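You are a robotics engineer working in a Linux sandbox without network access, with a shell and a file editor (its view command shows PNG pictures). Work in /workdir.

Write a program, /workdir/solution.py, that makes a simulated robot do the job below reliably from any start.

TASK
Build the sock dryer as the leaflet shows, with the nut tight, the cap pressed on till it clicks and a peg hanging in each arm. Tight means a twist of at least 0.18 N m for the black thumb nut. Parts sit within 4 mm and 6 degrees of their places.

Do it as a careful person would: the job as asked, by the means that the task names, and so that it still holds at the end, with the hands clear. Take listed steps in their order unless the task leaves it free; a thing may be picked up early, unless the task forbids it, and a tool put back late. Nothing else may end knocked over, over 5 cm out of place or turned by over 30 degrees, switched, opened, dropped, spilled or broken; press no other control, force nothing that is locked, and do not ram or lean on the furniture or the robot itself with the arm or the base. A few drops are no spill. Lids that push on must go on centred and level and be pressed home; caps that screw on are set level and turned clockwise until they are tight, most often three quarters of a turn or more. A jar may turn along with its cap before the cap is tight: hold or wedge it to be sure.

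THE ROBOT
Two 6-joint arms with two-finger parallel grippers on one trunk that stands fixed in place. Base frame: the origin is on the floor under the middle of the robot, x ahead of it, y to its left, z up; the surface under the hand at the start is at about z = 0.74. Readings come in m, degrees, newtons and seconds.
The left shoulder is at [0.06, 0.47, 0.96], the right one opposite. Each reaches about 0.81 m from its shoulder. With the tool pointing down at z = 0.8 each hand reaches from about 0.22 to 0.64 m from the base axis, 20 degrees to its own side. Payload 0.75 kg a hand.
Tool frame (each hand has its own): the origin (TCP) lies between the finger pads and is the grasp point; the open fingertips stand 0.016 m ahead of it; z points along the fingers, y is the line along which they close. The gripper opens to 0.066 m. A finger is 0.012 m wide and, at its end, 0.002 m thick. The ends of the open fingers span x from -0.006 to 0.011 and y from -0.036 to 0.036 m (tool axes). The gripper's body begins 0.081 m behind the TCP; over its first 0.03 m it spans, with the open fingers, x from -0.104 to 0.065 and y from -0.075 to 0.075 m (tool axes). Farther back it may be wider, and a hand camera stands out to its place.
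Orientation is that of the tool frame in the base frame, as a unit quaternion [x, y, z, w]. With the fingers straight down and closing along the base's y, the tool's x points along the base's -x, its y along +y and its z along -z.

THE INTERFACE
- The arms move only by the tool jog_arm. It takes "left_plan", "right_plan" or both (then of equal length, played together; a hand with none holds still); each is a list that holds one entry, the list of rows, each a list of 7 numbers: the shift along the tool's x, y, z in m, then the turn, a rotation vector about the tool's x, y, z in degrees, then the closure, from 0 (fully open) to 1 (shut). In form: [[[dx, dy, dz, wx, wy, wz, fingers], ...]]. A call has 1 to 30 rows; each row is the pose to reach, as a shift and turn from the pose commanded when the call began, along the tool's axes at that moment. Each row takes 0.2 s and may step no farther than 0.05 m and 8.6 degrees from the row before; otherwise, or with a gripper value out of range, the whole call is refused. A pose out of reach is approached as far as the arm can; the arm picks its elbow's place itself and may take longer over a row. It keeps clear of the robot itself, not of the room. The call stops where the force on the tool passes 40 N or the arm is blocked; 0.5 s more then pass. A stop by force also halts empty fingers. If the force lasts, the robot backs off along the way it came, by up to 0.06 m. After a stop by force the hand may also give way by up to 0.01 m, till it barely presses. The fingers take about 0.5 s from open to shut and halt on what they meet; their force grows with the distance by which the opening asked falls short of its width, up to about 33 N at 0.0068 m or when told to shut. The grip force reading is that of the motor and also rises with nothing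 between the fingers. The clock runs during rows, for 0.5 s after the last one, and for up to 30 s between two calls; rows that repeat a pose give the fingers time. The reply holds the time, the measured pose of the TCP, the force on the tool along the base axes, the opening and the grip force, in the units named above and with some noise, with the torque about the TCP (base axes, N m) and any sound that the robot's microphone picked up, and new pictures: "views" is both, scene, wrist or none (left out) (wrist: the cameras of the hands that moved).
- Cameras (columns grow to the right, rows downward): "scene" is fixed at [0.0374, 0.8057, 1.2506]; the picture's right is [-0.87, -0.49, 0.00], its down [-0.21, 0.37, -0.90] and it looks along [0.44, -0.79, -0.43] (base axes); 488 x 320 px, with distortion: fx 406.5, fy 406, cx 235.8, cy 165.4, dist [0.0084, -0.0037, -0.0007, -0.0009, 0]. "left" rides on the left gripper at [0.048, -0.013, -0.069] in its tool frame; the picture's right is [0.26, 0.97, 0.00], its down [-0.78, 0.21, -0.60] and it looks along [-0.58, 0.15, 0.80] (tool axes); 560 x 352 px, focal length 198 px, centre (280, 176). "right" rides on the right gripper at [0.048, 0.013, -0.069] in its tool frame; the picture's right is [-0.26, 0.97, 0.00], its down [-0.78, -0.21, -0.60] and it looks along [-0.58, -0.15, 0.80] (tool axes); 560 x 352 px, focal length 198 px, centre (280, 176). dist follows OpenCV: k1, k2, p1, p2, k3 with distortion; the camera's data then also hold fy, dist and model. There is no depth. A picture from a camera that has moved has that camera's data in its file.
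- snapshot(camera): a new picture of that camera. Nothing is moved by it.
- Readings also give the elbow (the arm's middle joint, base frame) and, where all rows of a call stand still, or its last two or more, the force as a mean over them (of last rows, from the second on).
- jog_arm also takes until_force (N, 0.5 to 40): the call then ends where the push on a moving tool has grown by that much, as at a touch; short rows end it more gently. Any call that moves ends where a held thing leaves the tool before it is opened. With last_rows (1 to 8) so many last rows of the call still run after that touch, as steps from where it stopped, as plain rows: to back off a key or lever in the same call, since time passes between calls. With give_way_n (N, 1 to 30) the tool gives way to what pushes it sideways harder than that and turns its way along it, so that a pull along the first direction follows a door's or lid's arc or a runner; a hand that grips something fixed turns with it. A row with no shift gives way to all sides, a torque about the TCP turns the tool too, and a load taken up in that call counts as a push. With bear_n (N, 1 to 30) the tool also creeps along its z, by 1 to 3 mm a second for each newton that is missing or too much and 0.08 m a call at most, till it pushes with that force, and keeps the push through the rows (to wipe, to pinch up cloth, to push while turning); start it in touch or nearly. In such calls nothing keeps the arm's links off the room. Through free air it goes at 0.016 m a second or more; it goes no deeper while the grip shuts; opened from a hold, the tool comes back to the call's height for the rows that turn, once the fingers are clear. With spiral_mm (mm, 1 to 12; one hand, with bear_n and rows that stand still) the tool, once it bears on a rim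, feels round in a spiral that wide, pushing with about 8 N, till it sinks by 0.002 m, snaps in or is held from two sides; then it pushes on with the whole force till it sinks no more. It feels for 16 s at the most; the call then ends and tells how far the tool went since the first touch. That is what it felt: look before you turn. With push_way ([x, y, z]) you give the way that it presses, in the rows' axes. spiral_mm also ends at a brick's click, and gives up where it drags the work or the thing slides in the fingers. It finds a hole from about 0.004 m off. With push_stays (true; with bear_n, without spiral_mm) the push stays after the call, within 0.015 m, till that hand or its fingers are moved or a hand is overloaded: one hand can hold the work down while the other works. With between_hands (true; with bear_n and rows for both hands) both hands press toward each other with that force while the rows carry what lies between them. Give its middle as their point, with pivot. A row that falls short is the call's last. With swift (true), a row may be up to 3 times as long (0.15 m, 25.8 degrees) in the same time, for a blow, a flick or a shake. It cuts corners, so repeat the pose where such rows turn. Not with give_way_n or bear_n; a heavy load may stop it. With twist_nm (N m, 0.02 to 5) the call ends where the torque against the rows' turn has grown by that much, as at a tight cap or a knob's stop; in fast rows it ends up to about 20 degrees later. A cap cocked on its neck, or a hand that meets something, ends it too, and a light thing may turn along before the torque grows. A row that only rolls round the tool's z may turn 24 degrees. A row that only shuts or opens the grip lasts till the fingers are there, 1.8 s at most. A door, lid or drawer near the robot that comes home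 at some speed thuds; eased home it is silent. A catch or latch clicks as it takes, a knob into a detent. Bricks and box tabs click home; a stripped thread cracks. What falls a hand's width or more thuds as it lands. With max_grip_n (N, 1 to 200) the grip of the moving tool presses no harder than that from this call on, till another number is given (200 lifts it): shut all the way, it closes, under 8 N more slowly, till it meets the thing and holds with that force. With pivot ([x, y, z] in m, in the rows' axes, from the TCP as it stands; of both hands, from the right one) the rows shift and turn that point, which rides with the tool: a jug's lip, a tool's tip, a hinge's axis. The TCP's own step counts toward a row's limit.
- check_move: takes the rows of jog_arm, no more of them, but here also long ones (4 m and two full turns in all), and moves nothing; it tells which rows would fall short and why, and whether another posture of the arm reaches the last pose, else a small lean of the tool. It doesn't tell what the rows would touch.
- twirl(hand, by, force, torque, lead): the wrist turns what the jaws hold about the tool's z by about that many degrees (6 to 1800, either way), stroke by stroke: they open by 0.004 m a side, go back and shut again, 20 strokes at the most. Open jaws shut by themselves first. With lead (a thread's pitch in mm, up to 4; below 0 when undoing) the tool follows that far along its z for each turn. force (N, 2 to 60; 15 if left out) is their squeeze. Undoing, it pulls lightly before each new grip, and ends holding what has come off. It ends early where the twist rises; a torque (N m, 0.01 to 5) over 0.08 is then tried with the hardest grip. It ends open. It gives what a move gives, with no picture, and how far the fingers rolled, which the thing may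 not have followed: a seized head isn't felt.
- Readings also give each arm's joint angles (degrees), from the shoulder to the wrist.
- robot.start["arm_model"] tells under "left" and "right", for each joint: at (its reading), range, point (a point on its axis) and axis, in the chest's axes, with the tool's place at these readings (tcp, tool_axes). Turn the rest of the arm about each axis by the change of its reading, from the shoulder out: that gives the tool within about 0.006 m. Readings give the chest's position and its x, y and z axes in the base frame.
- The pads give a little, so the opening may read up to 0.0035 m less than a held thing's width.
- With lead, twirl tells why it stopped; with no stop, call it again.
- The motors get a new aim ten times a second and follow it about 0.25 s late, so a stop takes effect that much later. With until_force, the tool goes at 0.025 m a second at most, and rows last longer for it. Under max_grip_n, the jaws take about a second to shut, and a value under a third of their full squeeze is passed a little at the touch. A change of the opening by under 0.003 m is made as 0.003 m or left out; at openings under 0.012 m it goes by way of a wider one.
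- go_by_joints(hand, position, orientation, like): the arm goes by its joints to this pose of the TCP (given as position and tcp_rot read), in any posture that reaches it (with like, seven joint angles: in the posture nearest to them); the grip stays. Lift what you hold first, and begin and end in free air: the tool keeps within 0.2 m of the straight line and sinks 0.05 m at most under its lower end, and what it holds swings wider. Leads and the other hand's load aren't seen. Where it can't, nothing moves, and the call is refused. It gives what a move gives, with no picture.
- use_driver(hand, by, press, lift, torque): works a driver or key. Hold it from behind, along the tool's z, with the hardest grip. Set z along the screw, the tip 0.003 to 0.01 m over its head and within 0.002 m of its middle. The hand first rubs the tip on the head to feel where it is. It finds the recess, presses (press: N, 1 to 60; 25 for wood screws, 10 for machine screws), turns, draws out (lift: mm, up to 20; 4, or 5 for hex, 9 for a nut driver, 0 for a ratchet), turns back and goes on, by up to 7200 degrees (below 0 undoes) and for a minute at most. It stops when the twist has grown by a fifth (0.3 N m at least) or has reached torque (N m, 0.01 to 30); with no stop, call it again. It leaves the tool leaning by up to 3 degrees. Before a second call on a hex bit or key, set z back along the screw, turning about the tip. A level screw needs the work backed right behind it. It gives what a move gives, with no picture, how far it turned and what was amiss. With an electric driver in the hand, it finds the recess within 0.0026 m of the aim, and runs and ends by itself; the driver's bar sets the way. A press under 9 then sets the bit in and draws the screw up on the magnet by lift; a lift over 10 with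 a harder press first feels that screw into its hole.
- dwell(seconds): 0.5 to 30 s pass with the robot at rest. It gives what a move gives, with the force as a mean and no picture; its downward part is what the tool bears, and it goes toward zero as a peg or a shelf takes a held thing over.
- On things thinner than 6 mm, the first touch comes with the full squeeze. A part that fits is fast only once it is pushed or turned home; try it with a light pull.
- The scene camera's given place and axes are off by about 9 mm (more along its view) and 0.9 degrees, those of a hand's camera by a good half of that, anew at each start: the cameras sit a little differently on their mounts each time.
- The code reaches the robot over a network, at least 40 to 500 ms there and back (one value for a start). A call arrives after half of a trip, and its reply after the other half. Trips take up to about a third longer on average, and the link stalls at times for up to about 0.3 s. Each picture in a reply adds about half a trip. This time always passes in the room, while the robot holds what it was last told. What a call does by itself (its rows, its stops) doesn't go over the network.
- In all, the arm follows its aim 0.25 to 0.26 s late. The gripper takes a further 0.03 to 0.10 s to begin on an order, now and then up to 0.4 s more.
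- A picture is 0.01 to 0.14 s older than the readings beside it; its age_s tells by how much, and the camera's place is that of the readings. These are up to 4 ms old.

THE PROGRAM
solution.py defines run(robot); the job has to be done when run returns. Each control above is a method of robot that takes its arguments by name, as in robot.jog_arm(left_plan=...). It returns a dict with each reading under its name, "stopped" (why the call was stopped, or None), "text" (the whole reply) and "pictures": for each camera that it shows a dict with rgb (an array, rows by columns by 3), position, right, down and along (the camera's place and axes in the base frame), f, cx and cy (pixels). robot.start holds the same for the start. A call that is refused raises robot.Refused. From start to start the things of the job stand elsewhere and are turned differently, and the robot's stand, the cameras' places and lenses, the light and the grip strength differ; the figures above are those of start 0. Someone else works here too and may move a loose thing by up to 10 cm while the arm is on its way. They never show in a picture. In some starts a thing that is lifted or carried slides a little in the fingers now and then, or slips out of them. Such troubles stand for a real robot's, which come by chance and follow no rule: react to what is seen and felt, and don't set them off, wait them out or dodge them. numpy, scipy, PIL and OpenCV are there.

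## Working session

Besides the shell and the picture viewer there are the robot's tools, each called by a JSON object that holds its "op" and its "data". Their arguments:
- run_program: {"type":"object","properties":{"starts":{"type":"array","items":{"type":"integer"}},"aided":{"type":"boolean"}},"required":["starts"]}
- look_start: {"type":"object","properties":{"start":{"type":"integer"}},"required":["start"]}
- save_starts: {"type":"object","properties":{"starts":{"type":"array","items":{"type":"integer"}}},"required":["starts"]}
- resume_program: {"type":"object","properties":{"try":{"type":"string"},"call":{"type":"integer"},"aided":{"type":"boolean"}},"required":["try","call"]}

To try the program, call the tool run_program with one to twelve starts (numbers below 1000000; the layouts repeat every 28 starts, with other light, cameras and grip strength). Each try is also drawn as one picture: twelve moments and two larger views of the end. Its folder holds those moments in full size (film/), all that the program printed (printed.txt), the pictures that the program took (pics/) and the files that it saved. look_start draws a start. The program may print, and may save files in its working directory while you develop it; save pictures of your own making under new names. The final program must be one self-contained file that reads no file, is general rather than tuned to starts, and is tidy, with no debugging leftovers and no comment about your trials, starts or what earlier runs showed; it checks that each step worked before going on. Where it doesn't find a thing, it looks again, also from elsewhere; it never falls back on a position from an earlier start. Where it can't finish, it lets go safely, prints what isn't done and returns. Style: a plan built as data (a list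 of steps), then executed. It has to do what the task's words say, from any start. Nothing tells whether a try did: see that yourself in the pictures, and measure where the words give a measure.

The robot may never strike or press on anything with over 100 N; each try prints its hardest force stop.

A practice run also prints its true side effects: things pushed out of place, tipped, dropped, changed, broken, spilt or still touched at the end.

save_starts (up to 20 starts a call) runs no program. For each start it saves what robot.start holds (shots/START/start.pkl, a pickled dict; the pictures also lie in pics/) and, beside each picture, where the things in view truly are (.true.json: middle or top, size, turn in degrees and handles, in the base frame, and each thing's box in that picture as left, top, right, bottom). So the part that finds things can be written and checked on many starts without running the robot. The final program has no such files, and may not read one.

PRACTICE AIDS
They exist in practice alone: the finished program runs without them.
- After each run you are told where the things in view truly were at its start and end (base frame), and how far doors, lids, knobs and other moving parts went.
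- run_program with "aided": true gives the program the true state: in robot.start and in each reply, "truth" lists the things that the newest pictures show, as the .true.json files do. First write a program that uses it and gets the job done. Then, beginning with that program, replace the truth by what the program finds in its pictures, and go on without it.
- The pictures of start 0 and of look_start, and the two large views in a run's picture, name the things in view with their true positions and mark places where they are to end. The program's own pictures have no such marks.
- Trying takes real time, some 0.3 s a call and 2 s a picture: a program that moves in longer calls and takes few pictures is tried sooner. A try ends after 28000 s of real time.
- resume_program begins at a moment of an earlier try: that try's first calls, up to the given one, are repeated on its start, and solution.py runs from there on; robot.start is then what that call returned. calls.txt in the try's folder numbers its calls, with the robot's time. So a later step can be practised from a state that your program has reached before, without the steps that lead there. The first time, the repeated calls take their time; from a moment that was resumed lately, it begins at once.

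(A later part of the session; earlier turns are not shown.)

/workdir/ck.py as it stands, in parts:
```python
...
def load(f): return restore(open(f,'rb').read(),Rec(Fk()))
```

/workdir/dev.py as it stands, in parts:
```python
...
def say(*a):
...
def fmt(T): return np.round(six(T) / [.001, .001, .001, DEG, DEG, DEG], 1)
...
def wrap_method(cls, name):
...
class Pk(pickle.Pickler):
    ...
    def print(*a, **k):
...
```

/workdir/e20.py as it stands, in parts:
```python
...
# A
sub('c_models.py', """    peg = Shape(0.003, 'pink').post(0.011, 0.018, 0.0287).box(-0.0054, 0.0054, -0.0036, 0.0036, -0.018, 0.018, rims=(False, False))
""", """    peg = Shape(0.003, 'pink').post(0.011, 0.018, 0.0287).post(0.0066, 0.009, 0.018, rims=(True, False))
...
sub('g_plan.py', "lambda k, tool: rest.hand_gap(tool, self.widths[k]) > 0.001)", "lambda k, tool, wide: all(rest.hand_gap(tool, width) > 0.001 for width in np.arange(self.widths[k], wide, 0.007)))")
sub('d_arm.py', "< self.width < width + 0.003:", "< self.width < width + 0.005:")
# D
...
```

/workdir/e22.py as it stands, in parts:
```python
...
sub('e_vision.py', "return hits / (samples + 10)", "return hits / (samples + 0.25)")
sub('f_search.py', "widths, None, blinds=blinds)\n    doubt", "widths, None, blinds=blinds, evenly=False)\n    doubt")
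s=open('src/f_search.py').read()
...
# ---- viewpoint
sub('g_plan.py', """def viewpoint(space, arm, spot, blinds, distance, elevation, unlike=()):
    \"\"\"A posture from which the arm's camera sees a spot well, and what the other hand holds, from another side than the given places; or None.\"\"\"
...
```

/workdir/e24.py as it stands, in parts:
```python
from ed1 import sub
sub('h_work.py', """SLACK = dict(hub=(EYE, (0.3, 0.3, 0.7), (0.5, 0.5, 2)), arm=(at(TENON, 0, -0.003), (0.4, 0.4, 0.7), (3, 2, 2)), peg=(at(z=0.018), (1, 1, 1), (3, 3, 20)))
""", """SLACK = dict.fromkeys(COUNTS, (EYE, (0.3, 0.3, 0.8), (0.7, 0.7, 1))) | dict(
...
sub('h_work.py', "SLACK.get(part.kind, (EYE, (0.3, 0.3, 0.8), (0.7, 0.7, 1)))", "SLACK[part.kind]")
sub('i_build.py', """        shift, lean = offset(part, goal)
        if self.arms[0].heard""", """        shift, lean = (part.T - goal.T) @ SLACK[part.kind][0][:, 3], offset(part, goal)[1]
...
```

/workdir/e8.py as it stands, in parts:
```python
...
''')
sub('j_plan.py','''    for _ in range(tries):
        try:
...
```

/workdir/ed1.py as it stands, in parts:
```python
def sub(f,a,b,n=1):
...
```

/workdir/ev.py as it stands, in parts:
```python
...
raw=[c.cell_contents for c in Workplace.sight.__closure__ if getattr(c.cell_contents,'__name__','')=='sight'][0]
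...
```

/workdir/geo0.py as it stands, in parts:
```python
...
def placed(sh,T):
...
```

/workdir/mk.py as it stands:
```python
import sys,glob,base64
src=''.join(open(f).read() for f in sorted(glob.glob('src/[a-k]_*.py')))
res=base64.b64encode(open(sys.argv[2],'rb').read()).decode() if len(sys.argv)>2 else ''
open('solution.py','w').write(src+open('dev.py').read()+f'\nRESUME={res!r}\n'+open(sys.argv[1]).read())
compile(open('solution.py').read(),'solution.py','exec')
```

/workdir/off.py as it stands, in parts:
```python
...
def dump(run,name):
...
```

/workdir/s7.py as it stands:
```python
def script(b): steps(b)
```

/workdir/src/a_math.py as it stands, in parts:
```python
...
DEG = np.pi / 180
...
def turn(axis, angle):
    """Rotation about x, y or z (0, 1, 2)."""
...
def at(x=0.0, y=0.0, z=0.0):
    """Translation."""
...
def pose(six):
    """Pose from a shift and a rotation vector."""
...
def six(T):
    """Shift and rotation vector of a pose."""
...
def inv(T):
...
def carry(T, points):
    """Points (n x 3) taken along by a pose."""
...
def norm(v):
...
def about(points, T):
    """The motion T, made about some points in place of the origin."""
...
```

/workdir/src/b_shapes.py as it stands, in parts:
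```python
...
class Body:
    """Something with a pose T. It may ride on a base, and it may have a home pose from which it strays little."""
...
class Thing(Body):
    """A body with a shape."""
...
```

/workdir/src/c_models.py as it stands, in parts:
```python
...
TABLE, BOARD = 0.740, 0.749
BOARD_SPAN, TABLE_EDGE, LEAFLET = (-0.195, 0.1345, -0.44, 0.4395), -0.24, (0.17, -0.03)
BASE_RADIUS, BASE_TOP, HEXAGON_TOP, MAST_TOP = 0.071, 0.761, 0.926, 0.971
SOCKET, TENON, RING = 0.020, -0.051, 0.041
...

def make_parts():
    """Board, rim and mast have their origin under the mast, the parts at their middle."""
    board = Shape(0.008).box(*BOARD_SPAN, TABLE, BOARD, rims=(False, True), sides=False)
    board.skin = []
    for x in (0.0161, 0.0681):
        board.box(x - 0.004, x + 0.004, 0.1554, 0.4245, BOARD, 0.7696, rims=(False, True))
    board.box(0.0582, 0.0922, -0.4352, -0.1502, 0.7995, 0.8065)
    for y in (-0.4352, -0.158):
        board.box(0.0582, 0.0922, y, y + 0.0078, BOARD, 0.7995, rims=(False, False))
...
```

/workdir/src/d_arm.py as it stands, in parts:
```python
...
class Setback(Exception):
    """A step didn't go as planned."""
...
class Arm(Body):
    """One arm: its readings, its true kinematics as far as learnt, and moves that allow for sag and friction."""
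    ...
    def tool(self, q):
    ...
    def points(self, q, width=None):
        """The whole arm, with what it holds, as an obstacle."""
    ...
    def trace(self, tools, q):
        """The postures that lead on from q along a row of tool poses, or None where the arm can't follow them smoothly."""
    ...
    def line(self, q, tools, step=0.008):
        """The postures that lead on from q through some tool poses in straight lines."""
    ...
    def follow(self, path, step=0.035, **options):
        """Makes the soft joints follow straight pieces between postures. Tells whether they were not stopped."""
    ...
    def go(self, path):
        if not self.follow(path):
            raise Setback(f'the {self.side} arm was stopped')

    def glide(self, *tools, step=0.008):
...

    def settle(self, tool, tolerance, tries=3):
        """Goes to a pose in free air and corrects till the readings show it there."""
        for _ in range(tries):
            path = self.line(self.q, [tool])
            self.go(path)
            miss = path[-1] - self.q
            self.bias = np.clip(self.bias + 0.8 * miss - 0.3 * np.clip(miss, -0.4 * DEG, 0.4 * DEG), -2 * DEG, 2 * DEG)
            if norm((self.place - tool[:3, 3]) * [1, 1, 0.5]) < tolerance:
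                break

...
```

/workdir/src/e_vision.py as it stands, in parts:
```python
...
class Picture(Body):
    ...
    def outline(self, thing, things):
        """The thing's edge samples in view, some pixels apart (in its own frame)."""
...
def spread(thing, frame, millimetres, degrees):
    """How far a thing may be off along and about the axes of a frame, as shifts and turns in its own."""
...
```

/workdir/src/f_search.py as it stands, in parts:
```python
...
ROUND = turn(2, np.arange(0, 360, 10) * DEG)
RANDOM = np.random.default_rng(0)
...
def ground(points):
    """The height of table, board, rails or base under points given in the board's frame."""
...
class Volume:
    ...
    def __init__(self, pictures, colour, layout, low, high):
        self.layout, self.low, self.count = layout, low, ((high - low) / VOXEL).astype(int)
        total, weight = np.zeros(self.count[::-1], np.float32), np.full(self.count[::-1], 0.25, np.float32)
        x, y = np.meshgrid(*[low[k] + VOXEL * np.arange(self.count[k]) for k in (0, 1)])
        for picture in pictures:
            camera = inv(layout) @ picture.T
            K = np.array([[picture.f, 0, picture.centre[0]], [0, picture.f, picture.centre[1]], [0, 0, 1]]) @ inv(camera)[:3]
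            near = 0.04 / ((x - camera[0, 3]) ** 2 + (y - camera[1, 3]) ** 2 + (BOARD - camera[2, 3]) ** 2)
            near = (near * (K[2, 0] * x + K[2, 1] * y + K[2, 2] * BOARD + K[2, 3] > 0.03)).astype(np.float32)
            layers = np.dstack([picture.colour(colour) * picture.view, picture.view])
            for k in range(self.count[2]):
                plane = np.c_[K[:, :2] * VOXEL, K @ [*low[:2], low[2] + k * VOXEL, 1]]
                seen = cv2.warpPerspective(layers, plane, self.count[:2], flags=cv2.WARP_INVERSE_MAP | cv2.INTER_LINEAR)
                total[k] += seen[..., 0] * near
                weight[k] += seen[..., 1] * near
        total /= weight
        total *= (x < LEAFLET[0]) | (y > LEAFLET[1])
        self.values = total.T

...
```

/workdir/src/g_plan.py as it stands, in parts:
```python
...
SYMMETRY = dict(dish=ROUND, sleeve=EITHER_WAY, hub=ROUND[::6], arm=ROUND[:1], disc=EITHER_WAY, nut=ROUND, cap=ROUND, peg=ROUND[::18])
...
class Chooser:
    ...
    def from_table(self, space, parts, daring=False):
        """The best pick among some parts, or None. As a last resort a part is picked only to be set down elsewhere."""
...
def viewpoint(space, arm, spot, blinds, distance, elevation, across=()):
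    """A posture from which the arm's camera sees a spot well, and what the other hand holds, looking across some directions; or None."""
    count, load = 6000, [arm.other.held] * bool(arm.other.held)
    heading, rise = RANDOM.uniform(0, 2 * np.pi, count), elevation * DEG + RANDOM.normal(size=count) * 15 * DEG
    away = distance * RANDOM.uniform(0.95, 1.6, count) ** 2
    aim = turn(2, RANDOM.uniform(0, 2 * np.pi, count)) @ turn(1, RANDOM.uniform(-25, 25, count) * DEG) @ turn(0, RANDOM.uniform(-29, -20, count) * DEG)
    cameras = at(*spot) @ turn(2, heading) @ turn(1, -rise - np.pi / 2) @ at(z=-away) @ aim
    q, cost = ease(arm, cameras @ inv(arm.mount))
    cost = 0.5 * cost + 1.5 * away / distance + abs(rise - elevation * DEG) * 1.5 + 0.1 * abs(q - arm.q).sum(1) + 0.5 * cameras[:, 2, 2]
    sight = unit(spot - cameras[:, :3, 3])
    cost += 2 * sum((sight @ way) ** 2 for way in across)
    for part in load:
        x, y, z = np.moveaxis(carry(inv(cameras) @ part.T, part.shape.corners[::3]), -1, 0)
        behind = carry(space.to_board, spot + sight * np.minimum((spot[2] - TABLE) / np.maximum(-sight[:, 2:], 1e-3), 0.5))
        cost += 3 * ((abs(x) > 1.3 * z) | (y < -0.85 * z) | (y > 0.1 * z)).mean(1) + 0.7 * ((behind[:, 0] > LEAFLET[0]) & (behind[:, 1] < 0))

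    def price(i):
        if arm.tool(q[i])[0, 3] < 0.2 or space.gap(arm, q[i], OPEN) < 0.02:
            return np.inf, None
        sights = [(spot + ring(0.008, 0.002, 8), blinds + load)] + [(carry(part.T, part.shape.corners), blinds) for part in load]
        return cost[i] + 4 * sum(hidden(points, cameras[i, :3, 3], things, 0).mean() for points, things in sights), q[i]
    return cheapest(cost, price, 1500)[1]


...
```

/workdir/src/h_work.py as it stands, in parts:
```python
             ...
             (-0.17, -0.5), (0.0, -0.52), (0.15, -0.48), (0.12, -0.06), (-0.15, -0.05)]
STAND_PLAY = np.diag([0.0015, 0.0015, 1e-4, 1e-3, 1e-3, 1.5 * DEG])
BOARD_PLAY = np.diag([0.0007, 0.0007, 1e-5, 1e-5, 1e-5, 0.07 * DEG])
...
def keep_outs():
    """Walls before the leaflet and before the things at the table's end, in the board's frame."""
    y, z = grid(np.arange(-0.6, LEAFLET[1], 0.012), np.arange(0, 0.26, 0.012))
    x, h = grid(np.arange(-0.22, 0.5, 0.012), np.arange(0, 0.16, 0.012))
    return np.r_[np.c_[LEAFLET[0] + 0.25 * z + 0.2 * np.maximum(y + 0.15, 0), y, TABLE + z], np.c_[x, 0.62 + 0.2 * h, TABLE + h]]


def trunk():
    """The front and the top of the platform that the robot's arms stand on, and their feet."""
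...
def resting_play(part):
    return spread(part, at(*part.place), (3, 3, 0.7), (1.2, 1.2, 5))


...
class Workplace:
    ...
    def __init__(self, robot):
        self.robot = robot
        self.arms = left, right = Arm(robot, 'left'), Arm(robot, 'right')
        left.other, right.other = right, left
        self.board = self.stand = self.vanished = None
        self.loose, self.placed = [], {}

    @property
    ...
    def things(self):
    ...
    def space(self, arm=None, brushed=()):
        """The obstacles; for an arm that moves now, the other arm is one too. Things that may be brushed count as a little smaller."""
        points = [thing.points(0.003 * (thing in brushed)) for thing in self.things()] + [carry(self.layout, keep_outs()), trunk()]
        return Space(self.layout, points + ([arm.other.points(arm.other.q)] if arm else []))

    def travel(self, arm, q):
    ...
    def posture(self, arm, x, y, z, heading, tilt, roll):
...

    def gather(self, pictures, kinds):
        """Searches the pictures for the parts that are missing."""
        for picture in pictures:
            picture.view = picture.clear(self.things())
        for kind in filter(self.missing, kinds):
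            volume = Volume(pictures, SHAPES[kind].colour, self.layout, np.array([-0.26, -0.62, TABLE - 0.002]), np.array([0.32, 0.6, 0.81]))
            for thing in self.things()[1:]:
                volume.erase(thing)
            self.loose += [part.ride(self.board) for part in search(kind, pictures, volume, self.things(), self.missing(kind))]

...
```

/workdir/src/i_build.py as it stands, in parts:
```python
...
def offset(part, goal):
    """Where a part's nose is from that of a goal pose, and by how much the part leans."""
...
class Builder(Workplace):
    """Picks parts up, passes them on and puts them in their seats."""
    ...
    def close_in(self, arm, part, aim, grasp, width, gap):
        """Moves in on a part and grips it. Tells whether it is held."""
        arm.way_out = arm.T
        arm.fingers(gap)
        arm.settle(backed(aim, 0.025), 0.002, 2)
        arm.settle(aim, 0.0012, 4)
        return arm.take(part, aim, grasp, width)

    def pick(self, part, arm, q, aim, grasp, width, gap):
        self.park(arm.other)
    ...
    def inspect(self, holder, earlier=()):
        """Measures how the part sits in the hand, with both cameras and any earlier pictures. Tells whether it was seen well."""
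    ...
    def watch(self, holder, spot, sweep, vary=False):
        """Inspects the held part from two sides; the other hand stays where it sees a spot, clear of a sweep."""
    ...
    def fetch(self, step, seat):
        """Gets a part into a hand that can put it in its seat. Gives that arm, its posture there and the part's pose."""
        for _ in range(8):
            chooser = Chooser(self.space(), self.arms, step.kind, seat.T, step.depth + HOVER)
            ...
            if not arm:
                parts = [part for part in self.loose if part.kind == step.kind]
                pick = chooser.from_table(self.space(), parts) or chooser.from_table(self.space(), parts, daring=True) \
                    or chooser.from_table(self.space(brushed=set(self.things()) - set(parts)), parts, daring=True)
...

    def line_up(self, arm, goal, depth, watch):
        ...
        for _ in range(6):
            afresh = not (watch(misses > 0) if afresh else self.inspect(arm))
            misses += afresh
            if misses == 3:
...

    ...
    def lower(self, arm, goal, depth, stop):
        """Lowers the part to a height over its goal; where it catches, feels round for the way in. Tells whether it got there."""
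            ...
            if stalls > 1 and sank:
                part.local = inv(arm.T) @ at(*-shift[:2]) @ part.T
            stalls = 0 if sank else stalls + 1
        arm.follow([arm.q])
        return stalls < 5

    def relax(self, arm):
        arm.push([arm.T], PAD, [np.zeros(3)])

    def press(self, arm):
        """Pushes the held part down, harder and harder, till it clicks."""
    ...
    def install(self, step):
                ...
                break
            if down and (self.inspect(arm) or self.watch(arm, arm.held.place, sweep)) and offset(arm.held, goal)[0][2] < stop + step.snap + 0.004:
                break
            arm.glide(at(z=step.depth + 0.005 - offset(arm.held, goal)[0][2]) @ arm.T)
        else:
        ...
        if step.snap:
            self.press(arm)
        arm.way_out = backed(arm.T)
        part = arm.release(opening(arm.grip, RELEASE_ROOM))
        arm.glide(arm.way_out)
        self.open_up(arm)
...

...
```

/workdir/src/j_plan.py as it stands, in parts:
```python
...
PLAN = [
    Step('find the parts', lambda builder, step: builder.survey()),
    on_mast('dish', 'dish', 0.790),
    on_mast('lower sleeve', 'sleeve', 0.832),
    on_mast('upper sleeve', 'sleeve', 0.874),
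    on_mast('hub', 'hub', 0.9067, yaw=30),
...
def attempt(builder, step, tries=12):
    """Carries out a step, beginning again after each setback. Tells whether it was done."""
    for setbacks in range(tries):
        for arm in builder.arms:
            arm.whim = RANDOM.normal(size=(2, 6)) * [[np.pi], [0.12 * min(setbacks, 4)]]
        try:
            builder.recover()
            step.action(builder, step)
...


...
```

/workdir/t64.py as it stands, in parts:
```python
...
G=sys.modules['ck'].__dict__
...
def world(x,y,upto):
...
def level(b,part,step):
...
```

```bash
cd /workdir; export OMP_NUM_THREADS=1 OPENBLAS_NUM_THREADS=1; cat > t77.py <<'E'
import pickle,glob,re,numpy as np,collections
R=collections.defaultdict(list)
for run in sorted(glob.glob('runs/031_*')+glob.glob('runs/030_*')):
    f=open(run+'/log.pk','rb'); pickle.load(f); log={}
    try:
        while 1:
            n,name,kw,r=pickle.load(f)
            if name=='jog_arm': log[n]=(kw,{k:v for k,v in r.items() if 'position' in k or 'force' in k or 'angles' in k})
    except EOFError: pass
    last=None; rubs=0
    for l in open(run+'/trace.txt'):
        p=l.split()
        if p[0]=='sight': last=(int(p[1]),p[2]); rubs=0
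        if p[0]=='rub': rubs+=1
        if p[0]=='lower' and last:
            ns=[n for n in range(last[0]+1,int(p[1])+1) if n in log]; side='left' if 'left_plan' in log[ns[0]][0] else 'right'
            P=np.array([log[n][1][side+'_position'] for n in ns]); sh=np.array([.06,.47 if side=='left' else -.47])
            rad=(P[0,:2]-sh)/np.linalg.norm(P[0,:2]-sh); B=np.array([[*rad,0],[-rad[1],rad[0],0],[0,0,1]])
            dz=np.diff(P[:,2]); i=next((i for i in range(len(dz)) if dz[i]<-.002),None)
            if i is None: continue
            s=np.array([float(x) for x in re.findall(r'-?\d+\.\d*',l)][:3])
            d=(P[i+1:i+3]-P[i])@B.T*1000
            R[last[1]].append((run[5:],p[1],side[0],rubs,p[2],(B@s)[:2],d))
for k,v in R.items():
    a=np.array([x[6][0] for x in v]); s=np.array([x[5] for x in v])
    print(k,len(v),'start |rad|',np.percentile(abs(s[:,0]),[50,90]).round(1),'first step |rad|',np.percentile(abs(a[:,0]),[50,90,100]).round(1),'mean',a[:,0].mean().round(1),'|tan|',np.percentile(abs(a[:,1]),[50,90]).round(1),'rubbed',sum(x[3]>0 for x in v),'failed',sum(x[4]=='False' for x in v))
    for x in v:
        if x[3]>1 or x[4]=='False': print('    ',*x[:5],x[5].round(1),x[6].round(1).tolist())
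E
python3 t77.py
```

```text
dish 20 start |rad| [0.3 0.7] first step |rad| [0.4 1.  2.2] mean 0.0 |tan| [0.4 1.1] rubbed 3 failed 0
     030_start17 146 l 2 True [0.6 0.1] [[-0.7, -0.6, -5.5], [0.5, -0.7, -3.6]]
sleeve 40 start |rad| [0.3 0.7] first step |rad| [0.6 1.3 2.3] mean -0.1 |tan| [0.7 1.7] rubbed 11 failed 0
     030_start23 217 r 2 True [-0.2  0.3] [[0.7, -0.7, -6.1], [1.3, -0.7, -11.5]]
     030_start23 295 l 5 True [-0.2  0.5] [[0.6, -0.9, -4.4], [0.4, -0.3, -4.4]]
     031_start15 220 l 2 True [0.1 0.4] [[-0.1, -0.9, -4.8], [-0.5, -1.9, -6.4]]
     031_start18 236 l 3 True [-0.5  0.6] [[-1.3, -1.6, -4.4], [-1.0, -1.5, -6.8]]
     031_start18 321 l 2 True [0.9 0.7] [[-1.0, 1.0, -3.2], [-0.2, 2.4, -3.4]]
hub 20 start |rad| [0.5 1.2] first step |rad| [0.8 1.9 2.1] mean -0.2 |tan| [0.6 1.5] rubbed 1 failed 0
arm 133 start |rad| [0.3 0.8] first step |rad| [0.4 1.2 2.9] mean -0.1 |tan| [0.5 1.3] rubbed 23 failed 10
     030_start12 504 r 2 True [0. 0.] [[0.2, 0.6, -2.7], [0.2, 0.4, -5.1]]
     030_start3 569 r 3 False [ 0.5 -0.4] [[0.2, 1.2, -4.8], [0.2, 1.0, -6.0]]
     030_start5 472 l 3 True [-0.1  0.3] [[0.5, 0.3, -2.0], [1.3, 0.4, -2.6]]
     030_start5 577 l 3 False [-1.2 -0. ] [[0.4, 0.0, -2.6], [-0.4, 0.8, -4.6]]
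     030_start5 618 l 5 False [0.3 0.1] [[1.0, -0.2, -2.1], [1.5, -0.1, -2.0]]
     030_start5 641 l 3 False [ 0.1 -0.1] [[-0.1, -0.1, -2.0], [-0.6, 0.8, 0.8]]
     030_start5 697 l 3 False [ 0.2 -4. ] [[2.9, -3.4, -2.1], [-0.5, -0.6, -0.3]]
     030_start5 797 l 3 False [-0.  -2.1] [[0.3, 0.2, -2.8], [0.6, 0.2, -3.2]]
     030_start5 835 l 9 False [-0.2 -1.3] [[0.2, 0.1, -2.5], [0.6, 0.2, -2.7]]
     030_start5 941 l 4 False [1.2 1.8] [[-1.1, -1.7, -2.6], [0.3, -0.6, -4.1]]
     030_start5 1005 l 2 True [1.  0.4] [[-2.8, 0.7, -4.4], [-2.5, 1.6, -2.1]]
     030_start9 413 r 3 False [0.5 0.1] [[0.6, 0.1, -2.4], [0.5, 0.1, -3.3]]
     030_start9 433 r 2 True [ 0.2 -0.9] [[-0.7, -0.9, -2.8], [-0.3, -2.2, -2.9]]
     031_start16 703 r 2 True [-0.8  0.8] [[1.2, -0.8, -3.9], [1.2, -0.4, -4.9]]
     031_start26 644 r 3 False [-0.1 -0.2] [[0.6, 0.2, -3.8], [0.4, -0.0, -5.3]]
disc 18 start |rad| [0.2 0.7] first step |rad| [0.7 1.  1.6] mean -0.2 |tan| [0.9 1.4] rubbed 0 failed 0
nut 22 start |rad| [0.3 2. ] first step |rad| [0.7 2.2 3.7] mean -0.3 |tan| [0.4 1.2] rubbed 11 failed 3
     030_start3 800 r 2 True [-0.1 -0.4] [[0.4, 1.2, -4.0], [1.6, 1.6, -4.2]]
     031_start15 889 r 2 True [-2.2  1.6] [[-3.7, 1.1, -8.2], [-3.9, 1.6, -7.7]]
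     031_start16 843 r 3 False [ 0.3 -0.1] [[0.5, 0.2, -4.9], [1.7, 0.5, -5.6]]
     031_start16 870 r 3 False [-0.5 -0.1] [[1.1, 0.6, -2.2], [1.6, 0.7, -4.7]]
     031_start16 906 r 3 False [-0.1  0.4] [[0.7, 1.1, -3.2], [1.1, 0.7, -4.5]]
     031_start18 895 r 2 True [-0.3  0.6] [[-0.6, 0.2, -4.6], [0.3, 0.2, -7.7]]
     031_start24 853 r 8 True [-0.3 -0.1] [[1.3, -0.1, -4.6], [3.0, -0.7, -5.2]]
cap 15 start |rad| [0.2 1.1] first step |rad| [0.7 1.6 1.9] mean -0.0 |tan| [0.7 1.6] rubbed 5 failed 0
     031_start16 1502 r 2 True [-0.1  0.2] [[0.4, 0.1, -4.8], [1.3, 0.3, -5.1]]
     031_start21 1214 r 2 True [ 0.4 -0.4] [[1.6, -0.7, -4.0], [2.4, -0.7, -4.0]]
peg 92 start |rad| [0.4 1.1] first step |rad| [0.5 1.3 2.4] mean -0.2 |tan| [0.5 1.3] rubbed 11 failed 3
     031_start15 1647 r 3 True [-1.  -0.3] [[1.1, 0.4, -2.3], [1.5, 0.4, -2.7]]
     031_start16 1887 r 3 True [-0.7  0.1] [[0.2, -0.0, -5.3], [0.7, -0.4, -8.7]]
     031_start24 1296 r 3 False [ 0.  -0.9] [[-1.3, -1.5, -5.5], [0.0, -1.8, -1.0]]
     031_start26 2136 r 2 True [-0.2  0.1] [[-0.6, 0.0, -3.7], [-0.4, 0.1, -3.4]]
     031_start26 2365 r 3 False [-1.2 -0.6] [[1.1, 1.2, -3.5], [2.0, 0.9, -3.3]]
     031_start8 1473 r 3 False [0.5 0.4] [[-0.4, -1.4, -3.3], [0.4, -1.1, 0.9]]
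     031_start8 1844 r 2 True [-0.4 -0.1] [[0.2, 1.2, -3.3], [0.4, 1.0, -6.1]]
```

```bash
cd /workdir; export OMP_NUM_THREADS=1 OPENBLAS_NUM_THREADS=1; cat > e.py <<'E'
from ed1 import sub
# B
sub('d_arm.py','''        if not self.follow(path):
            raise''','''        if not self.follow(path) and abs(self.q - path[-1]).max() > 3 * DEG:
            raise''')
# F
sub('d_arm.py','''    def settle(self, tool, tolerance, tries=3):''','''    def amend(self, q):
        """Allows from now on for most of what the joints lack of a posture."""
        miss = q - self.q
        self.bias = np.clip(self.bias + 0.8 * miss - 0.3 * np.clip(miss, -0.4 * DEG, 0.4 * DEG), -2 * DEG, 2 * DEG)

    def settle(self, tool, tolerance, tries=3):''')
sub('d_arm.py','''            miss = path[-1] - self.q
            self.bias = np.clip(self.bias + 0.8 * miss - 0.3 * np.clip(miss, -0.4 * DEG, 0.4 * DEG), -2 * DEG, 2 * DEG)
''','''            self.amend(path[-1])
''')
sub('i_build.py','''                part.local = inv(arm.T) @ at(*-shift[:2]) @ part.T
''','''                part.local = inv(arm.T) @ at(*-shift[:2]) @ part.T
            elif stalls < 2 and height > depth - 0.003:
                arm.amend(arm.line(arm.q, [at(*-shift[:2]) @ arm.T])[-1])
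''')
sub('i_build.py','''            if down and (self.inspect(arm) or self.watch(arm, arm.held.place, sweep)) and offset(arm.held, goal)[0][2] < stop + step.snap + 0.004:
                break
''','''            if down and (self.inspect(arm) or self.watch(arm, arm.held.place, sweep) or arm.held.rating > 0.5):
                shift, _ = offset(arm.held, goal)
                if shift[2] < stop + step.snap + 0.004 and norm(shift[:2]) < 0.008:
                    break
''')
# A
sub('i_build.py','''            afresh = not (watch(misses > 0) if afresh else self.inspect(arm))
''','''            afresh = not (watch(misses > 0) if afresh else self.inspect(arm)) or goal.base.kind == 'arm' and goal.base.rating < 0.5
''')
sub('i_build.py','''    def relax(self, arm):''','''    def straighten(self, arm, spoke):
        """Draws an arm of the dryer that has been pushed aside back in line, by the peg that is held in it."""
        aim = arm.T
        for _ in range(3):
            swivel = six(inv(spoke.home) @ spoke.local)[5]
            if abs(swivel) > 2 * DEG and spoke.rating > 0.6:
                aim = at(*-np.clip((RING - TENON) * swivel, -0.008, 0.008) * spoke.T[:3, 1]) @ aim
                arm.glide(aim, step=0.003)
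                self.inspect(arm)
        arm.follow([arm.q])

    def relax(self, arm):''')
sub('i_build.py','''            self.press(arm)
        arm.way_out''','''            self.press(arm)
        if goal.base.kind == 'arm':
            self.straighten(arm, goal.base)
        arm.way_out''')
# C
sub('i_build.py','''        arm.settle(aim, 0.0012, 4)
''','''        arm.settle(aim, 0.0012, 4)
        if norm(arm.place - aim[:3, 3]) > 0.0025 + 0.0005 * self.setbacks:
            raise Setback(f'something holds the {arm.side} hand off the {part.kind}')
''')
sub('j_plan.py','''    for setbacks in range(tries):
        for arm in builder.arms:
            arm.whim = RANDOM.normal(size=(2, 6)) * [[np.pi], [0.12 * min(setbacks, 4)]]
''','''    for setbacks in range(tries):
        builder.setbacks = setbacks
        for arm in builder.arms:
            arm.whim = RANDOM.normal(size=(2, 6)) * [[np.pi], [0.12 * min(setbacks, 4)]]
''')
sub('h_work.py','''        self.loose, self.placed = [], {}
''','''        self.loose, self.placed, self.setbacks = [], {}, 0
''')
# D
sub('c_models.py','''BOARD_SPAN, TABLE_EDGE, LEAFLET = (-0.195, 0.1345, -0.44, 0.4395), -0.24, (0.17, -0.03)''','''BOARD_SPAN, TABLE_EDGE = (-0.195, 0.1345, -0.44, 0.4395), -0.24''')
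sub('c_models.py','''def make_parts():''','''def leaflet_edge(y):
    """How far behind the mast the leaflet may begin."""
    return 0.17 + 1.2 * np.maximum(y + 0.1, 0)


def make_parts():''')
sub('f_search.py','''(x < LEAFLET[0]) | (y > LEAFLET[1])''','''x < leaflet_edge(y)''')
sub('g_plan.py','''((behind[:, 0] > LEAFLET[0]) & (behind[:, 1] < 0))''','''((behind[:, 0] > leaflet_edge(behind[:, 1])) & (behind[:, 1] < 0))''')
sub('h_work.py','''np.arange(-0.6, LEAFLET[1], 0.012), np.arange(0, 0.26, 0.012))''','''np.arange(-0.6, -0.02, 0.01), np.arange(0, 0.26, 0.012))''')
sub('h_work.py','''LEAFLET[0] + 0.25 * z + 0.2 * np.maximum(y + 0.15, 0)''','''leaflet_edge(y) + 0.25 * z''')
# rack margin
sub('h_work.py','''        points = [thing.points(0.003 * (thing in brushed)) for thing in self.things()] + [carry(self.layout, keep_outs()), trunk()]
''','''        points = [thing.points(0.003 * (thing in brushed)) for thing in self.things()] + [carry(self.layout, keep_outs()), trunk()]
        points += [carry(self.layout, RACK_MARGIN)] * (not brushed)
''')
sub('h_work.py','''STAND_PLAY =''','''# A finger that reaches down behind the rack needs more room than its outline.
RACK_MARGIN = np.linspace((0.0985, -0.435, 0.8065), (0.0985, -0.15, 0.8065), 60)
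STAND_PLAY =''')
sub('h_work.py','''    return spread(part, at(*part.place), (3, 3, 0.7), (1.2, 1.2, 5))
''','''    """A round part that stands upright has no heading to be found."""
    plain = len(SYMMETRY[part.kind]) >= len(ROUND) and abs(part.T[2, 2]) > 0.9999
    return spread(part, at(*part.place), (3, 3, 0.7), (0.2, 0.2, 0.1) if plain else (1.2, 1.2, 5))
''')
sub('h_work.py','''    def gather(self, pictures, kinds):''','''    def put_to_rest(self, part):
        """Takes a part that seems to stand nearly upright on the ground to do so exactly."""
        T = inv(self.layout) @ part.T
        lean = np.cross(T[:3, 2] * np.sign(T[2, 2]), [0, 0, 1])
        T = about(T[:3, 3], pose(np.r_[0, 0, 0, lean])) @ T
        feet = carry(T, part.shape.corners)
        gap = (feet[:, 2] - ground(feet)).min()
        if norm(lean) < 0.15 and abs(gap) < 0.007:
            part.local, part.home = at(z=-gap) @ T, None

    def gather(self, pictures, kinds):''')
sub('i_build.py','''                pick = chooser.from_table(self.space(), parts) or''','''                for part in parts if step.kind in ('nut', 'cap') else ():
                    self.put_to_rest(part)
                pick = chooser.from_table(self.space(), parts) or''')
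E
python3 e.py; grep -n "LEAFLET" src/*.py; cat > t78.py <<'E'
from t70 import *
G['say']=print
for kind,i,mx,my,nx,ny in [('cap',14,.486,-.03,.125,-.432),('nut',12,.485,-.08,.122,-.223),('cap',14,.485,-.08,.122,-.326),('cap',14,.485,.02,.127,-.34),('cap',14,.485,-.08,.122,-.347),('nut',12,.535,-.08,.129,-.277),('cap',14,.485,-.08,.119,-.411),('cap',14,.485,.02,.104,-.356)]:
    b=world(mx,my,i); part=Thing(kind,at(nx,ny,(.757 if kind=='nut' else .759))@turn(2,.07)@turn(0,.05),b.board); b.loose.append(part); b.put_to_rest(part)
    print(kind,mx,my,nx,ny,level(b,part,PLAN[i]),part.place)
E
python3 t78.py
```

```text
   pick 3.6s right {} skew 0 w 0.017 0.033 part [ 0.611 -0.462  0.759] pad [ 0.    -0.     0.001] z [ 0.17 -0.05 -0.98] q [   2.   46.   76.   -4.   49. -159.]
cap 0.486 -0.03 0.125 -0.432 0 [ 0.611 -0.462  0.759]
   pick 7.6s right {} skew 0 w 0.0312 0.047 part [ 0.607 -0.303  0.757] pad [-0.    -0.     0.005] z [-0.  0. -1.] q [  17.   57.   52.    0.   71. -167.]
nut 0.485 -0.08 0.122 -0.223 0 [ 0.607 -0.303  0.757]
   pick 2.6s right {} skew 0 w 0.017 0.033 part [ 0.607 -0.406  0.759] pad [ 0.    -0.     0.001] z [-0.  0. -1.] q [   7.   52.   63.    0.   65. -167.]
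cap 0.485 -0.08 0.122 -0.326 0 [ 0.607 -0.406  0.759]
   pick 3.6s right {} skew 0 w 0.017 0.033 part [ 0.612 -0.32   0.759] pad [ 0.    -0.    -0.002] z [-0.  0. -1.] q [  15.   58.   52.    0.   70. -159.]
cap 0.485 0.02 0.127 -0.34 0 [ 0.612 -0.32   0.759]
   pick 2.6s right {} skew 0 w 0.017 0.033 part [ 0.607 -0.427  0.759] pad [ 0.    -0.     0.001] z [-0.  0. -1.] q [   5.   52.   64.    0.   65. -169.]
cap 0.485 -0.08 0.122 -0.347 0 [ 0.607 -0.427  0.759]
   pick 5.3s right {'daring': True} skew 0 w 0.0312 0.044 part [ 0.664 -0.357  0.757] pad [ 0.004 -0.001  0.007] z [ 0.16 -0.02 -0.99] q [  12.   62.   44.   -3.   66. -161.]
nut 0.535 -0.08 0.129 -0.277 1 [ 0.664 -0.357  0.757]
   pick 8.0s right {'daring': True} skew 0 w 0.017 0.031 part [ 0.604 -0.491  0.759] pad [ 0.004 -0.002  0.001] z [-0.02  0.01 -1.  ] q [  -2.   53.   61.    0.   67. -166.]
cap 0.485 -0.08 0.119 -0.411 1 [ 0.604 -0.491  0.759]
   pick 9.4s right {'daring': True} skew 6 w 0.017 0.027 part [ 0.589 -0.336  0.759] pad [ 0.004 -0.001 -0.001] z [-0.13 -0.09 -0.99] q [  15.   60.   47.   -3.   81. -158.]
cap 0.485 0.02 0.104 -0.356 2 [ 0.589 -0.336  0.759]
```

```bash
cd /workdir; export OMP_NUM_THREADS=1 OPENBLAS_NUM_THREADS=1; cat >> dev.py <<'E'
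@wrap_method(Builder, 'straighten')
def _(old, self, arm, spoke):
    f = lambda: f'{six(inv(spoke.home) @ spoke.local)[5] / DEG:.1f} ({spoke.rating:.2f})'
    a = f(); old(self, arm, spoke); say('   straighten', self.robot.n, a, f())
E
cat > t79.py <<'E'
from ev import *
b,P,part,a=dump('031_start26','s2139'); raw(b,P,part,*a); b.setbacks=0
arm=next(x for x in b.arms if x.held); spoke=b.placed['arm 2']
def follow(self,path,**k): print('follow',len(path),(self.tool(path[-1])[:3,3]-self.place)*1000); self.q=path[-1]+[0,.001,0,0,0,0]; return True
Arm.follow=follow; Builder.inspect=lambda s,a:True
print(spoke.T[:3,1],fmt(inv(spoke.home)@spoke.local))
b.straighten(arm,spoke)
goal=Body(at(z=-.048)@part.T); print(b.lower(arm,goal,.044,0),arm.bias/DEG)
E
python3 t79.py && python3 mk.py s7.py && cp -r src old/src_032
```

```text
[ 0.643  0.765 -0.033] [-0.5 -6.4  0.6 -1.9 -0.  -6.9]
follow 3 [ 5.142  6.123 -0.26 ]
follow 3 [5.152 6.127 0.488]
follow 3 [5.152 6.127 0.496]
follow 1 [0. 0. 0.]
   straighten 2139 -6.9 (0.88) -6.9 (0.88)
follow 2 [-0.  0. -5.]
follow 2 [ 0.015  0.008 -5.009]
follow 2 [ 0.021  0.01  -5.009]
follow 4 [  0.026   0.013 -15.009]Traceback (most recent call last):
  File "/workdir/t79.py", line 8, in <module>
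    goal=Body(at(z=-.048)@part.T); print(b.lower(arm,goal,.044,0),arm.bias/DEG)
                                         ~~~~~~~^^^^^^^^^^^^^^^^^
  File "<string>", line 32, in <lambda>
  File "<string>", line 70, in _
  File "src/i_build.py", line 167, in lower
    arm.glide(tool_over(arm, goal, max(height - (0.015 if guided else 0.007 if stalls else 0.005), stop - 0.003)), step=0.004)
    ~~~~~~~~~^^^^^^^^^^^^^^^^^^^^^^^^^^^^^^^^^^^^^^^^^^^^^^^^^^^^^^^^^^^^^^^^^^^^^^^^^^^^^^^^^^^^^^^^^^^^^^^^^^^^^^^^^^^^^^^^^
  File "src/d_arm.py", line 198, in glide
    self.go(self.line(self.q, tools, step))
            ~~~~~~~~~^^^^^^^^^^^^^^^^^^^^^
  File "src/d_arm.py", line 156, in line
    raise Setback(f'the {self.side} arm cannot reach that far')
ck.Setback: the right arm cannot reach that far
```

{"op": "run_program", "data": {"starts": [33,34,36,40,43,44,45,50,53,54], "aided": true}}

```text
start 33: the simulator could not run this start; take another

start 34: the simulator could not run this start; take another

start 36: the simulator could not run this start; take another

start 40: the simulator could not run this start; take another

start 43: the program ran to its end; ended at 3640 s after 1703 calls; force stops 0; side effects: none; picture: runs/032_start43/film.png
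truly, at the start (base frame, m): peg dish middle [0.304, 0.303, 0.77], turned -43.0 degrees; mast sleeve middle [0.431, 0.171, 0.77], turned -135.0 degrees; mast sleeve middle [0.332, 0.137, 0.77], turned -176.0 degrees; dryer hub middle [0.421, -0.269, 0.761], turned -171.0 degrees; dryer arm middle [0.498, 0.38, 0.749], turned -16.0 degrees; hanging peg middle [0.561, -0.255, 0.789], turned -90.0 degrees; dryer arm middle [0.534, 0.279, 0.768], turned 0.0 degrees; hanging peg middle [0.561, -0.302, 0.789], turned -90.0 degrees; dryer arm middle [0.534, 0.233, 0.768], turned 0.0 degrees; hanging peg middle [0.561, -0.349, 0.789], turned -90.0 degrees; dryer arm middle [0.534, 0.187, 0.768], turned 0.0 degrees; hanging peg middle [0.561, -0.396, 0.789], turned -90.0 degrees; dryer arm middle [0.657, 0.159, 0.748], turned -116.0 degrees; hanging peg middle [0.561, -0.443, 0.789], turned -90.0 degrees; dryer arm middle [0.534, 0.095, 0.768], turned 0.0 degrees; hanging peg middle [0.561, -0.49, 0.789], turned -90.0 degrees
truly, at the end (base frame, m): peg dish middle [0.487, -0.082, 0.79], turned 98.0 degrees; mast sleeve middle [0.487, -0.083, 0.874], turned 168.0 degrees; mast sleeve middle [0.487, -0.082, 0.832], turned 40.0 degrees; dryer hub middle [0.487, -0.082, 0.907], turned 86.0 degrees; dryer arm middle [0.551, -0.052, 0.917], turned 26.0 degrees; hanging peg middle [0.578, -0.148, 0.915], turned -91.0 degrees; dryer arm middle [0.545, -0.123, 0.917], turned -35.0 degrees; hanging peg middle [0.394, -0.019, 0.916], turned 27.0 degrees; dryer arm middle [0.493, -0.012, 0.917], turned 85.0 degrees; hanging peg middle [0.589, -0.034, 0.915], turned -156.0 degrees; dryer arm middle [0.482, -0.152, 0.917], turned -94.0 degrees; hanging peg middle [0.498, 0.03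, 0.915], turned -132.0 degrees; dryer arm middle [0.424, -0.113, 0.917], turned -154.0 degrees; hanging peg middle [0.479, -0.193, 0.915], turned -135.0 degrees; dryer arm middle [0.43, -0.043, 0.917], turned 146.0 degrees; hanging peg middle [0.387, -0.132, 0.916], turned -51.0 degrees
cap: the cap needs a new grip
peg 1: the peg has shifted in the hand
peg 2: the peg has shifted in the hand
peg 5: the peg has shifted in the hand
DONE 3622

start 44: the simulator could not run this start; take another

start 45: the simulator could not run this start; take another

start 50: the simulator could not run this start; take another

start 53: the simulator could not run this start; take another

start 54: the simulator could not run this start; take another
```

```bash
cd /workdir; ls -d runs/032*; for d in runs/032*; do echo $d $(ls $d | wc -l) $(tail -1 $d/trace.txt 2>/dev/null | cut -c1-100); grep ^CK $d/trace.txt | tail -1; done; free -m; df -h /workdir /tmp | tail -2; ps aux --sort=-rss | head -8 | cut -c1-200
```

```text
runs/032_start33
runs/032_start34
runs/032_start36
runs/032_start40
runs/032_start43
runs/032_start44
runs/032_start45
runs/032_start50
runs/032_start53
runs/032_start54
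runs/032_start33 7 pick 1.3s left {} skew 0 w 0.0254 0.041 part [0.395 0.371 0.77 ] pad [-0. -0. 0.008] z [-0
CK 00 call 83 t 172 05:50:46
runs/032_start34 7 pick 3.0s left {} skew 0 w 0.0254 0.041 part [0.385 0.246 0.771] pad [ 0. -0. 0.008] z [ 0
CK 00 call 82 t 144 05:50:24
runs/032_start36 7 pick 3.5s left {} skew 0 w 0.0254 0.041 part [0.346 0.184 0.771] pad [-0. -0. 0.008] z [ 0
CK 00 call 82 t 122 05:50:25
runs/032_start40 7 pick 0.6s left {} skew 0 w 0.0254 0.041 part [0.352 0.297 0.771] pad [-0. 0. 0.008] z [-0
CK 00 call 82 t 157 05:50:45
runs/032_start43 309 >> 1699 DONE 3622
CK 20 call 1699 t 3622 06:35:20
runs/032_start44 7 pick 1.1s left {} skew 0 w 0.0254 0.041 part [0.383 0.426 0.768] pad [ 0. -0. 0.008] z [-0
CK 00 call 83 t 161 05:50:47
runs/032_start45 7 pick 1.0s left {} skew 0 w 0.0254 0.041 part [0.467 0.206 0.77 ] pad [-0. 0. 0.008] z [ 0
CK 00 call 82 t 122 05:50:27
runs/032_start50 7 pick 3.2s left {} skew 0 w 0.0254 0.041 part [0.438 0.406 0.77 ] pad [0. 0. 0.008] z [-0.28
CK 00 call 82 t 136 05:15:44
runs/032_start53 7 pick 1.1s left {} skew 0 w 0.0254 0.041 part [0.344 0.322 0.771] pad [-0. -0. 0.008] z [ 0
CK 00 call 82 t 128 05:50:29
runs/032_start54 7 pick 2.6s left {} skew 0 w 0.0254 0.041 part [0.407 0.347 0.77 ] pad [ 0. -0. 0.008] z [ 0
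CK 00 call 82 t 135 05:15:44
               total        used        free      shared  buff/cache   available
Mem:            3984         393        3483          13         350        3591
Swap:              0           0           0
/dev/vda        252G  9.7G   72G  12% /
/dev/vda        252G  9.7G   72G  12% /
USER       PID %CPU %MEM    VSZ   RSS TTY      STAT START   TIME COMMAND
root         1  0.4  0.3  67332 15236 ?        S<Ll Dec27   3:20 /process_api --firecracker-init --addr 0.0.0.0:2024 --max-ws-buffer-size 32768 --block-local-connections --log-vsock-port 5002 --contro
agent    13954  0.0  0.1   7112  4236 ?        R    06:37   0:00 ps aux --sort=-rss
agent    13956  0.0  0.0   7696  3408 ?        S    06:37   0:00 cut -c1-200
agent    13866  0.0  0.0   6100  3304 ?        S    06:37   0:00 bash /dev/fd/3
agent    13955  0.0  0.0   7696  3304 ?        S    06:37   0:00 head -8
agent      444  0.0  0.0   6100  3268 ?        Ss   Dec27   0:01 bash /dev/fd/3
```

```bash
cd /workdir; for k in 33 50 43; do ls -la --time-style=full-iso runs/032_start$k | head -14 | awk '{print $5,$7,$9}'; head -5 runs/032_start$k/trace.txt | cut -c1-160; cat runs/032_start$k/printed.txt | tail -5; done; ls -la --time-style=full-iso solution.py | awk '{print $7}'; dmesg 2>/dev/null | tail -5; uptime; grep ^CK runs/032_start43/trace.txt | head -4; grep -h "^CK 00" runs/031*/trace.txt
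```

```text
  
4096 05:50:46.798495951 .
4096 05:12:32.234399170 ..
4096 05:50:48.378496018 .link
21632 05:50:46.802244080 ck_00.pkl
21868 05:15:30.620906990 g0083.pkl
8785256 05:13:14.650400959 log.pk
4096 05:13:14.608489997 pics
0 05:12:11.253432562 printed.txt
113118 05:12:10.948060003 solution.py
359 05:50:48.194496010 trace.txt
   gather 83 24 dish:0.93 hub:0.96 disc:0.91 arm:0.92 arm:0.90 arm:0.89 arm:0.87 arm:0.86 arm:0.83 sleeve:0.91 sleeve:0.89 nut:0.91 cap:0.84 missing []
   gather 83 24 missing []
CK 00 call 83 t 172 05:50:46
   pick 1.3s left {} skew 0 w 0.0254 0.041 part [0.395 0.371 0.77 ] pad [-0.    -0.     0.008] z [-0.58 -0.5  -0.64] q [  0.  45.  91. -28.  87. -23.]
  
4096 05:15:44.198407267 .
4096 05:12:32.234399170 ..
4096 05:50:05.826494223 .link
21632 05:15:44.201158324 ck_00.pkl
21868 05:14:07.276892508 g0082.pkl
9134181 05:15:56.742407796 log.pk
4096 05:13:17.369027131 pics
0 05:12:20.950143207 printed.txt
113118 05:12:20.659463409 solution.py
356 05:15:47.418407403 trace.txt
   gather 82 24 dish:0.80 hub:0.96 disc:0.82 arm:0.93 arm:0.85 arm:0.79 arm:0.77 arm:0.82 arm:0.78 sleeve:0.86 sleeve:0.79 nut:0.94 cap:0.89 missing []
   gather 82 24 missing []
CK 00 call 82 t 136 05:15:44
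   pick 3.2s left {} skew 0 w 0.0254 0.041 part [0.438 0.406 0.77 ] pad [0.    0.    0.008] z [-0.28  0.71 -0.65] q [-26.  49.  83.  30.  88.  31.]
  
12288 06:36:26.578611510 .
4096 05:12:32.234399170 ..
35722 00:00:00.000000000 calls.txt
21632 05:15:47.074407388 ck_00.pkl
28352 05:51:48.005763186 ck_01.pkl
34241 05:53:04.839549722 ck_02.pkl
41100 05:54:14.371003935 ck_03.pkl
49742 05:55:50.459359192 ck_04.pkl
59564 05:57:09.454512091 ck_05.pkl
68191 05:58:30.451465837 ck_06.pkl
76731 05:59:48.982397807 ck_07.pkl
85505 06:01:18.859686862 ck_08.pkl
94123 06:02:37.194995242 ck_09.pkl
   gather 82 24 dish:0.85 hub:0.95 disc:0.96 arm:0.91 arm:0.89 arm:0.86 arm:0.80 arm:0.92 arm:0.89 sleeve:0.87 sleeve:0.78 nut:0.93 cap:0.81 missing []
   gather 82 24 missing []
CK 00 call 82 t 162 05:15:47
   pick 1.7s left {} skew 0 w 0.0254 0.041 part [0.297 0.305 0.77 ] pad [-0.     0.     0.008] z [-0.75 -0.14 -0.64] q [-20.  41. 102. -20.  82. -18.]
   sight 86 dish 0.91 [-0.2 -0.1 -0.4  0.3 -0.  -3.3] stand 0.00 [ 0. -0.  0.] board 0.74 [483.9 -75.9] l 0.8 289.5s
cap: the cap needs a new grip
peg 1: the peg has shifted in the hand
peg 2: the peg has shifted in the hand
peg 5: the peg has shifted in the hand
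DONE 3622
03:22:09.724662064
 06:37:09 up 13:11,  0 users,  load average: 0.13, 0.16, 0.71
CK 00 call 82 t 162 05:15:47
CK 01 call 154 t 411 05:51:48
CK 02 call 224 t 550 05:53:04
CK 03 call 294 t 675 05:54:14
CK 00 call 83 t 147 03:25:31
CK 00 call 82 t 144 03:27:53
CK 00 call 82 t 145 03:27:51
CK 00 call 82 t 138 03:27:52
CK 00 call 82 t 130 03:26:45
CK 00 call 82 t 146 03:26:43
CK 00 call 82 t 132 03:27:48
CK 00 call 82 t 157 03:27:52
CK 00 call 82 t 130 03:26:43
CK 00 call 82 t 133 03:25:30
```

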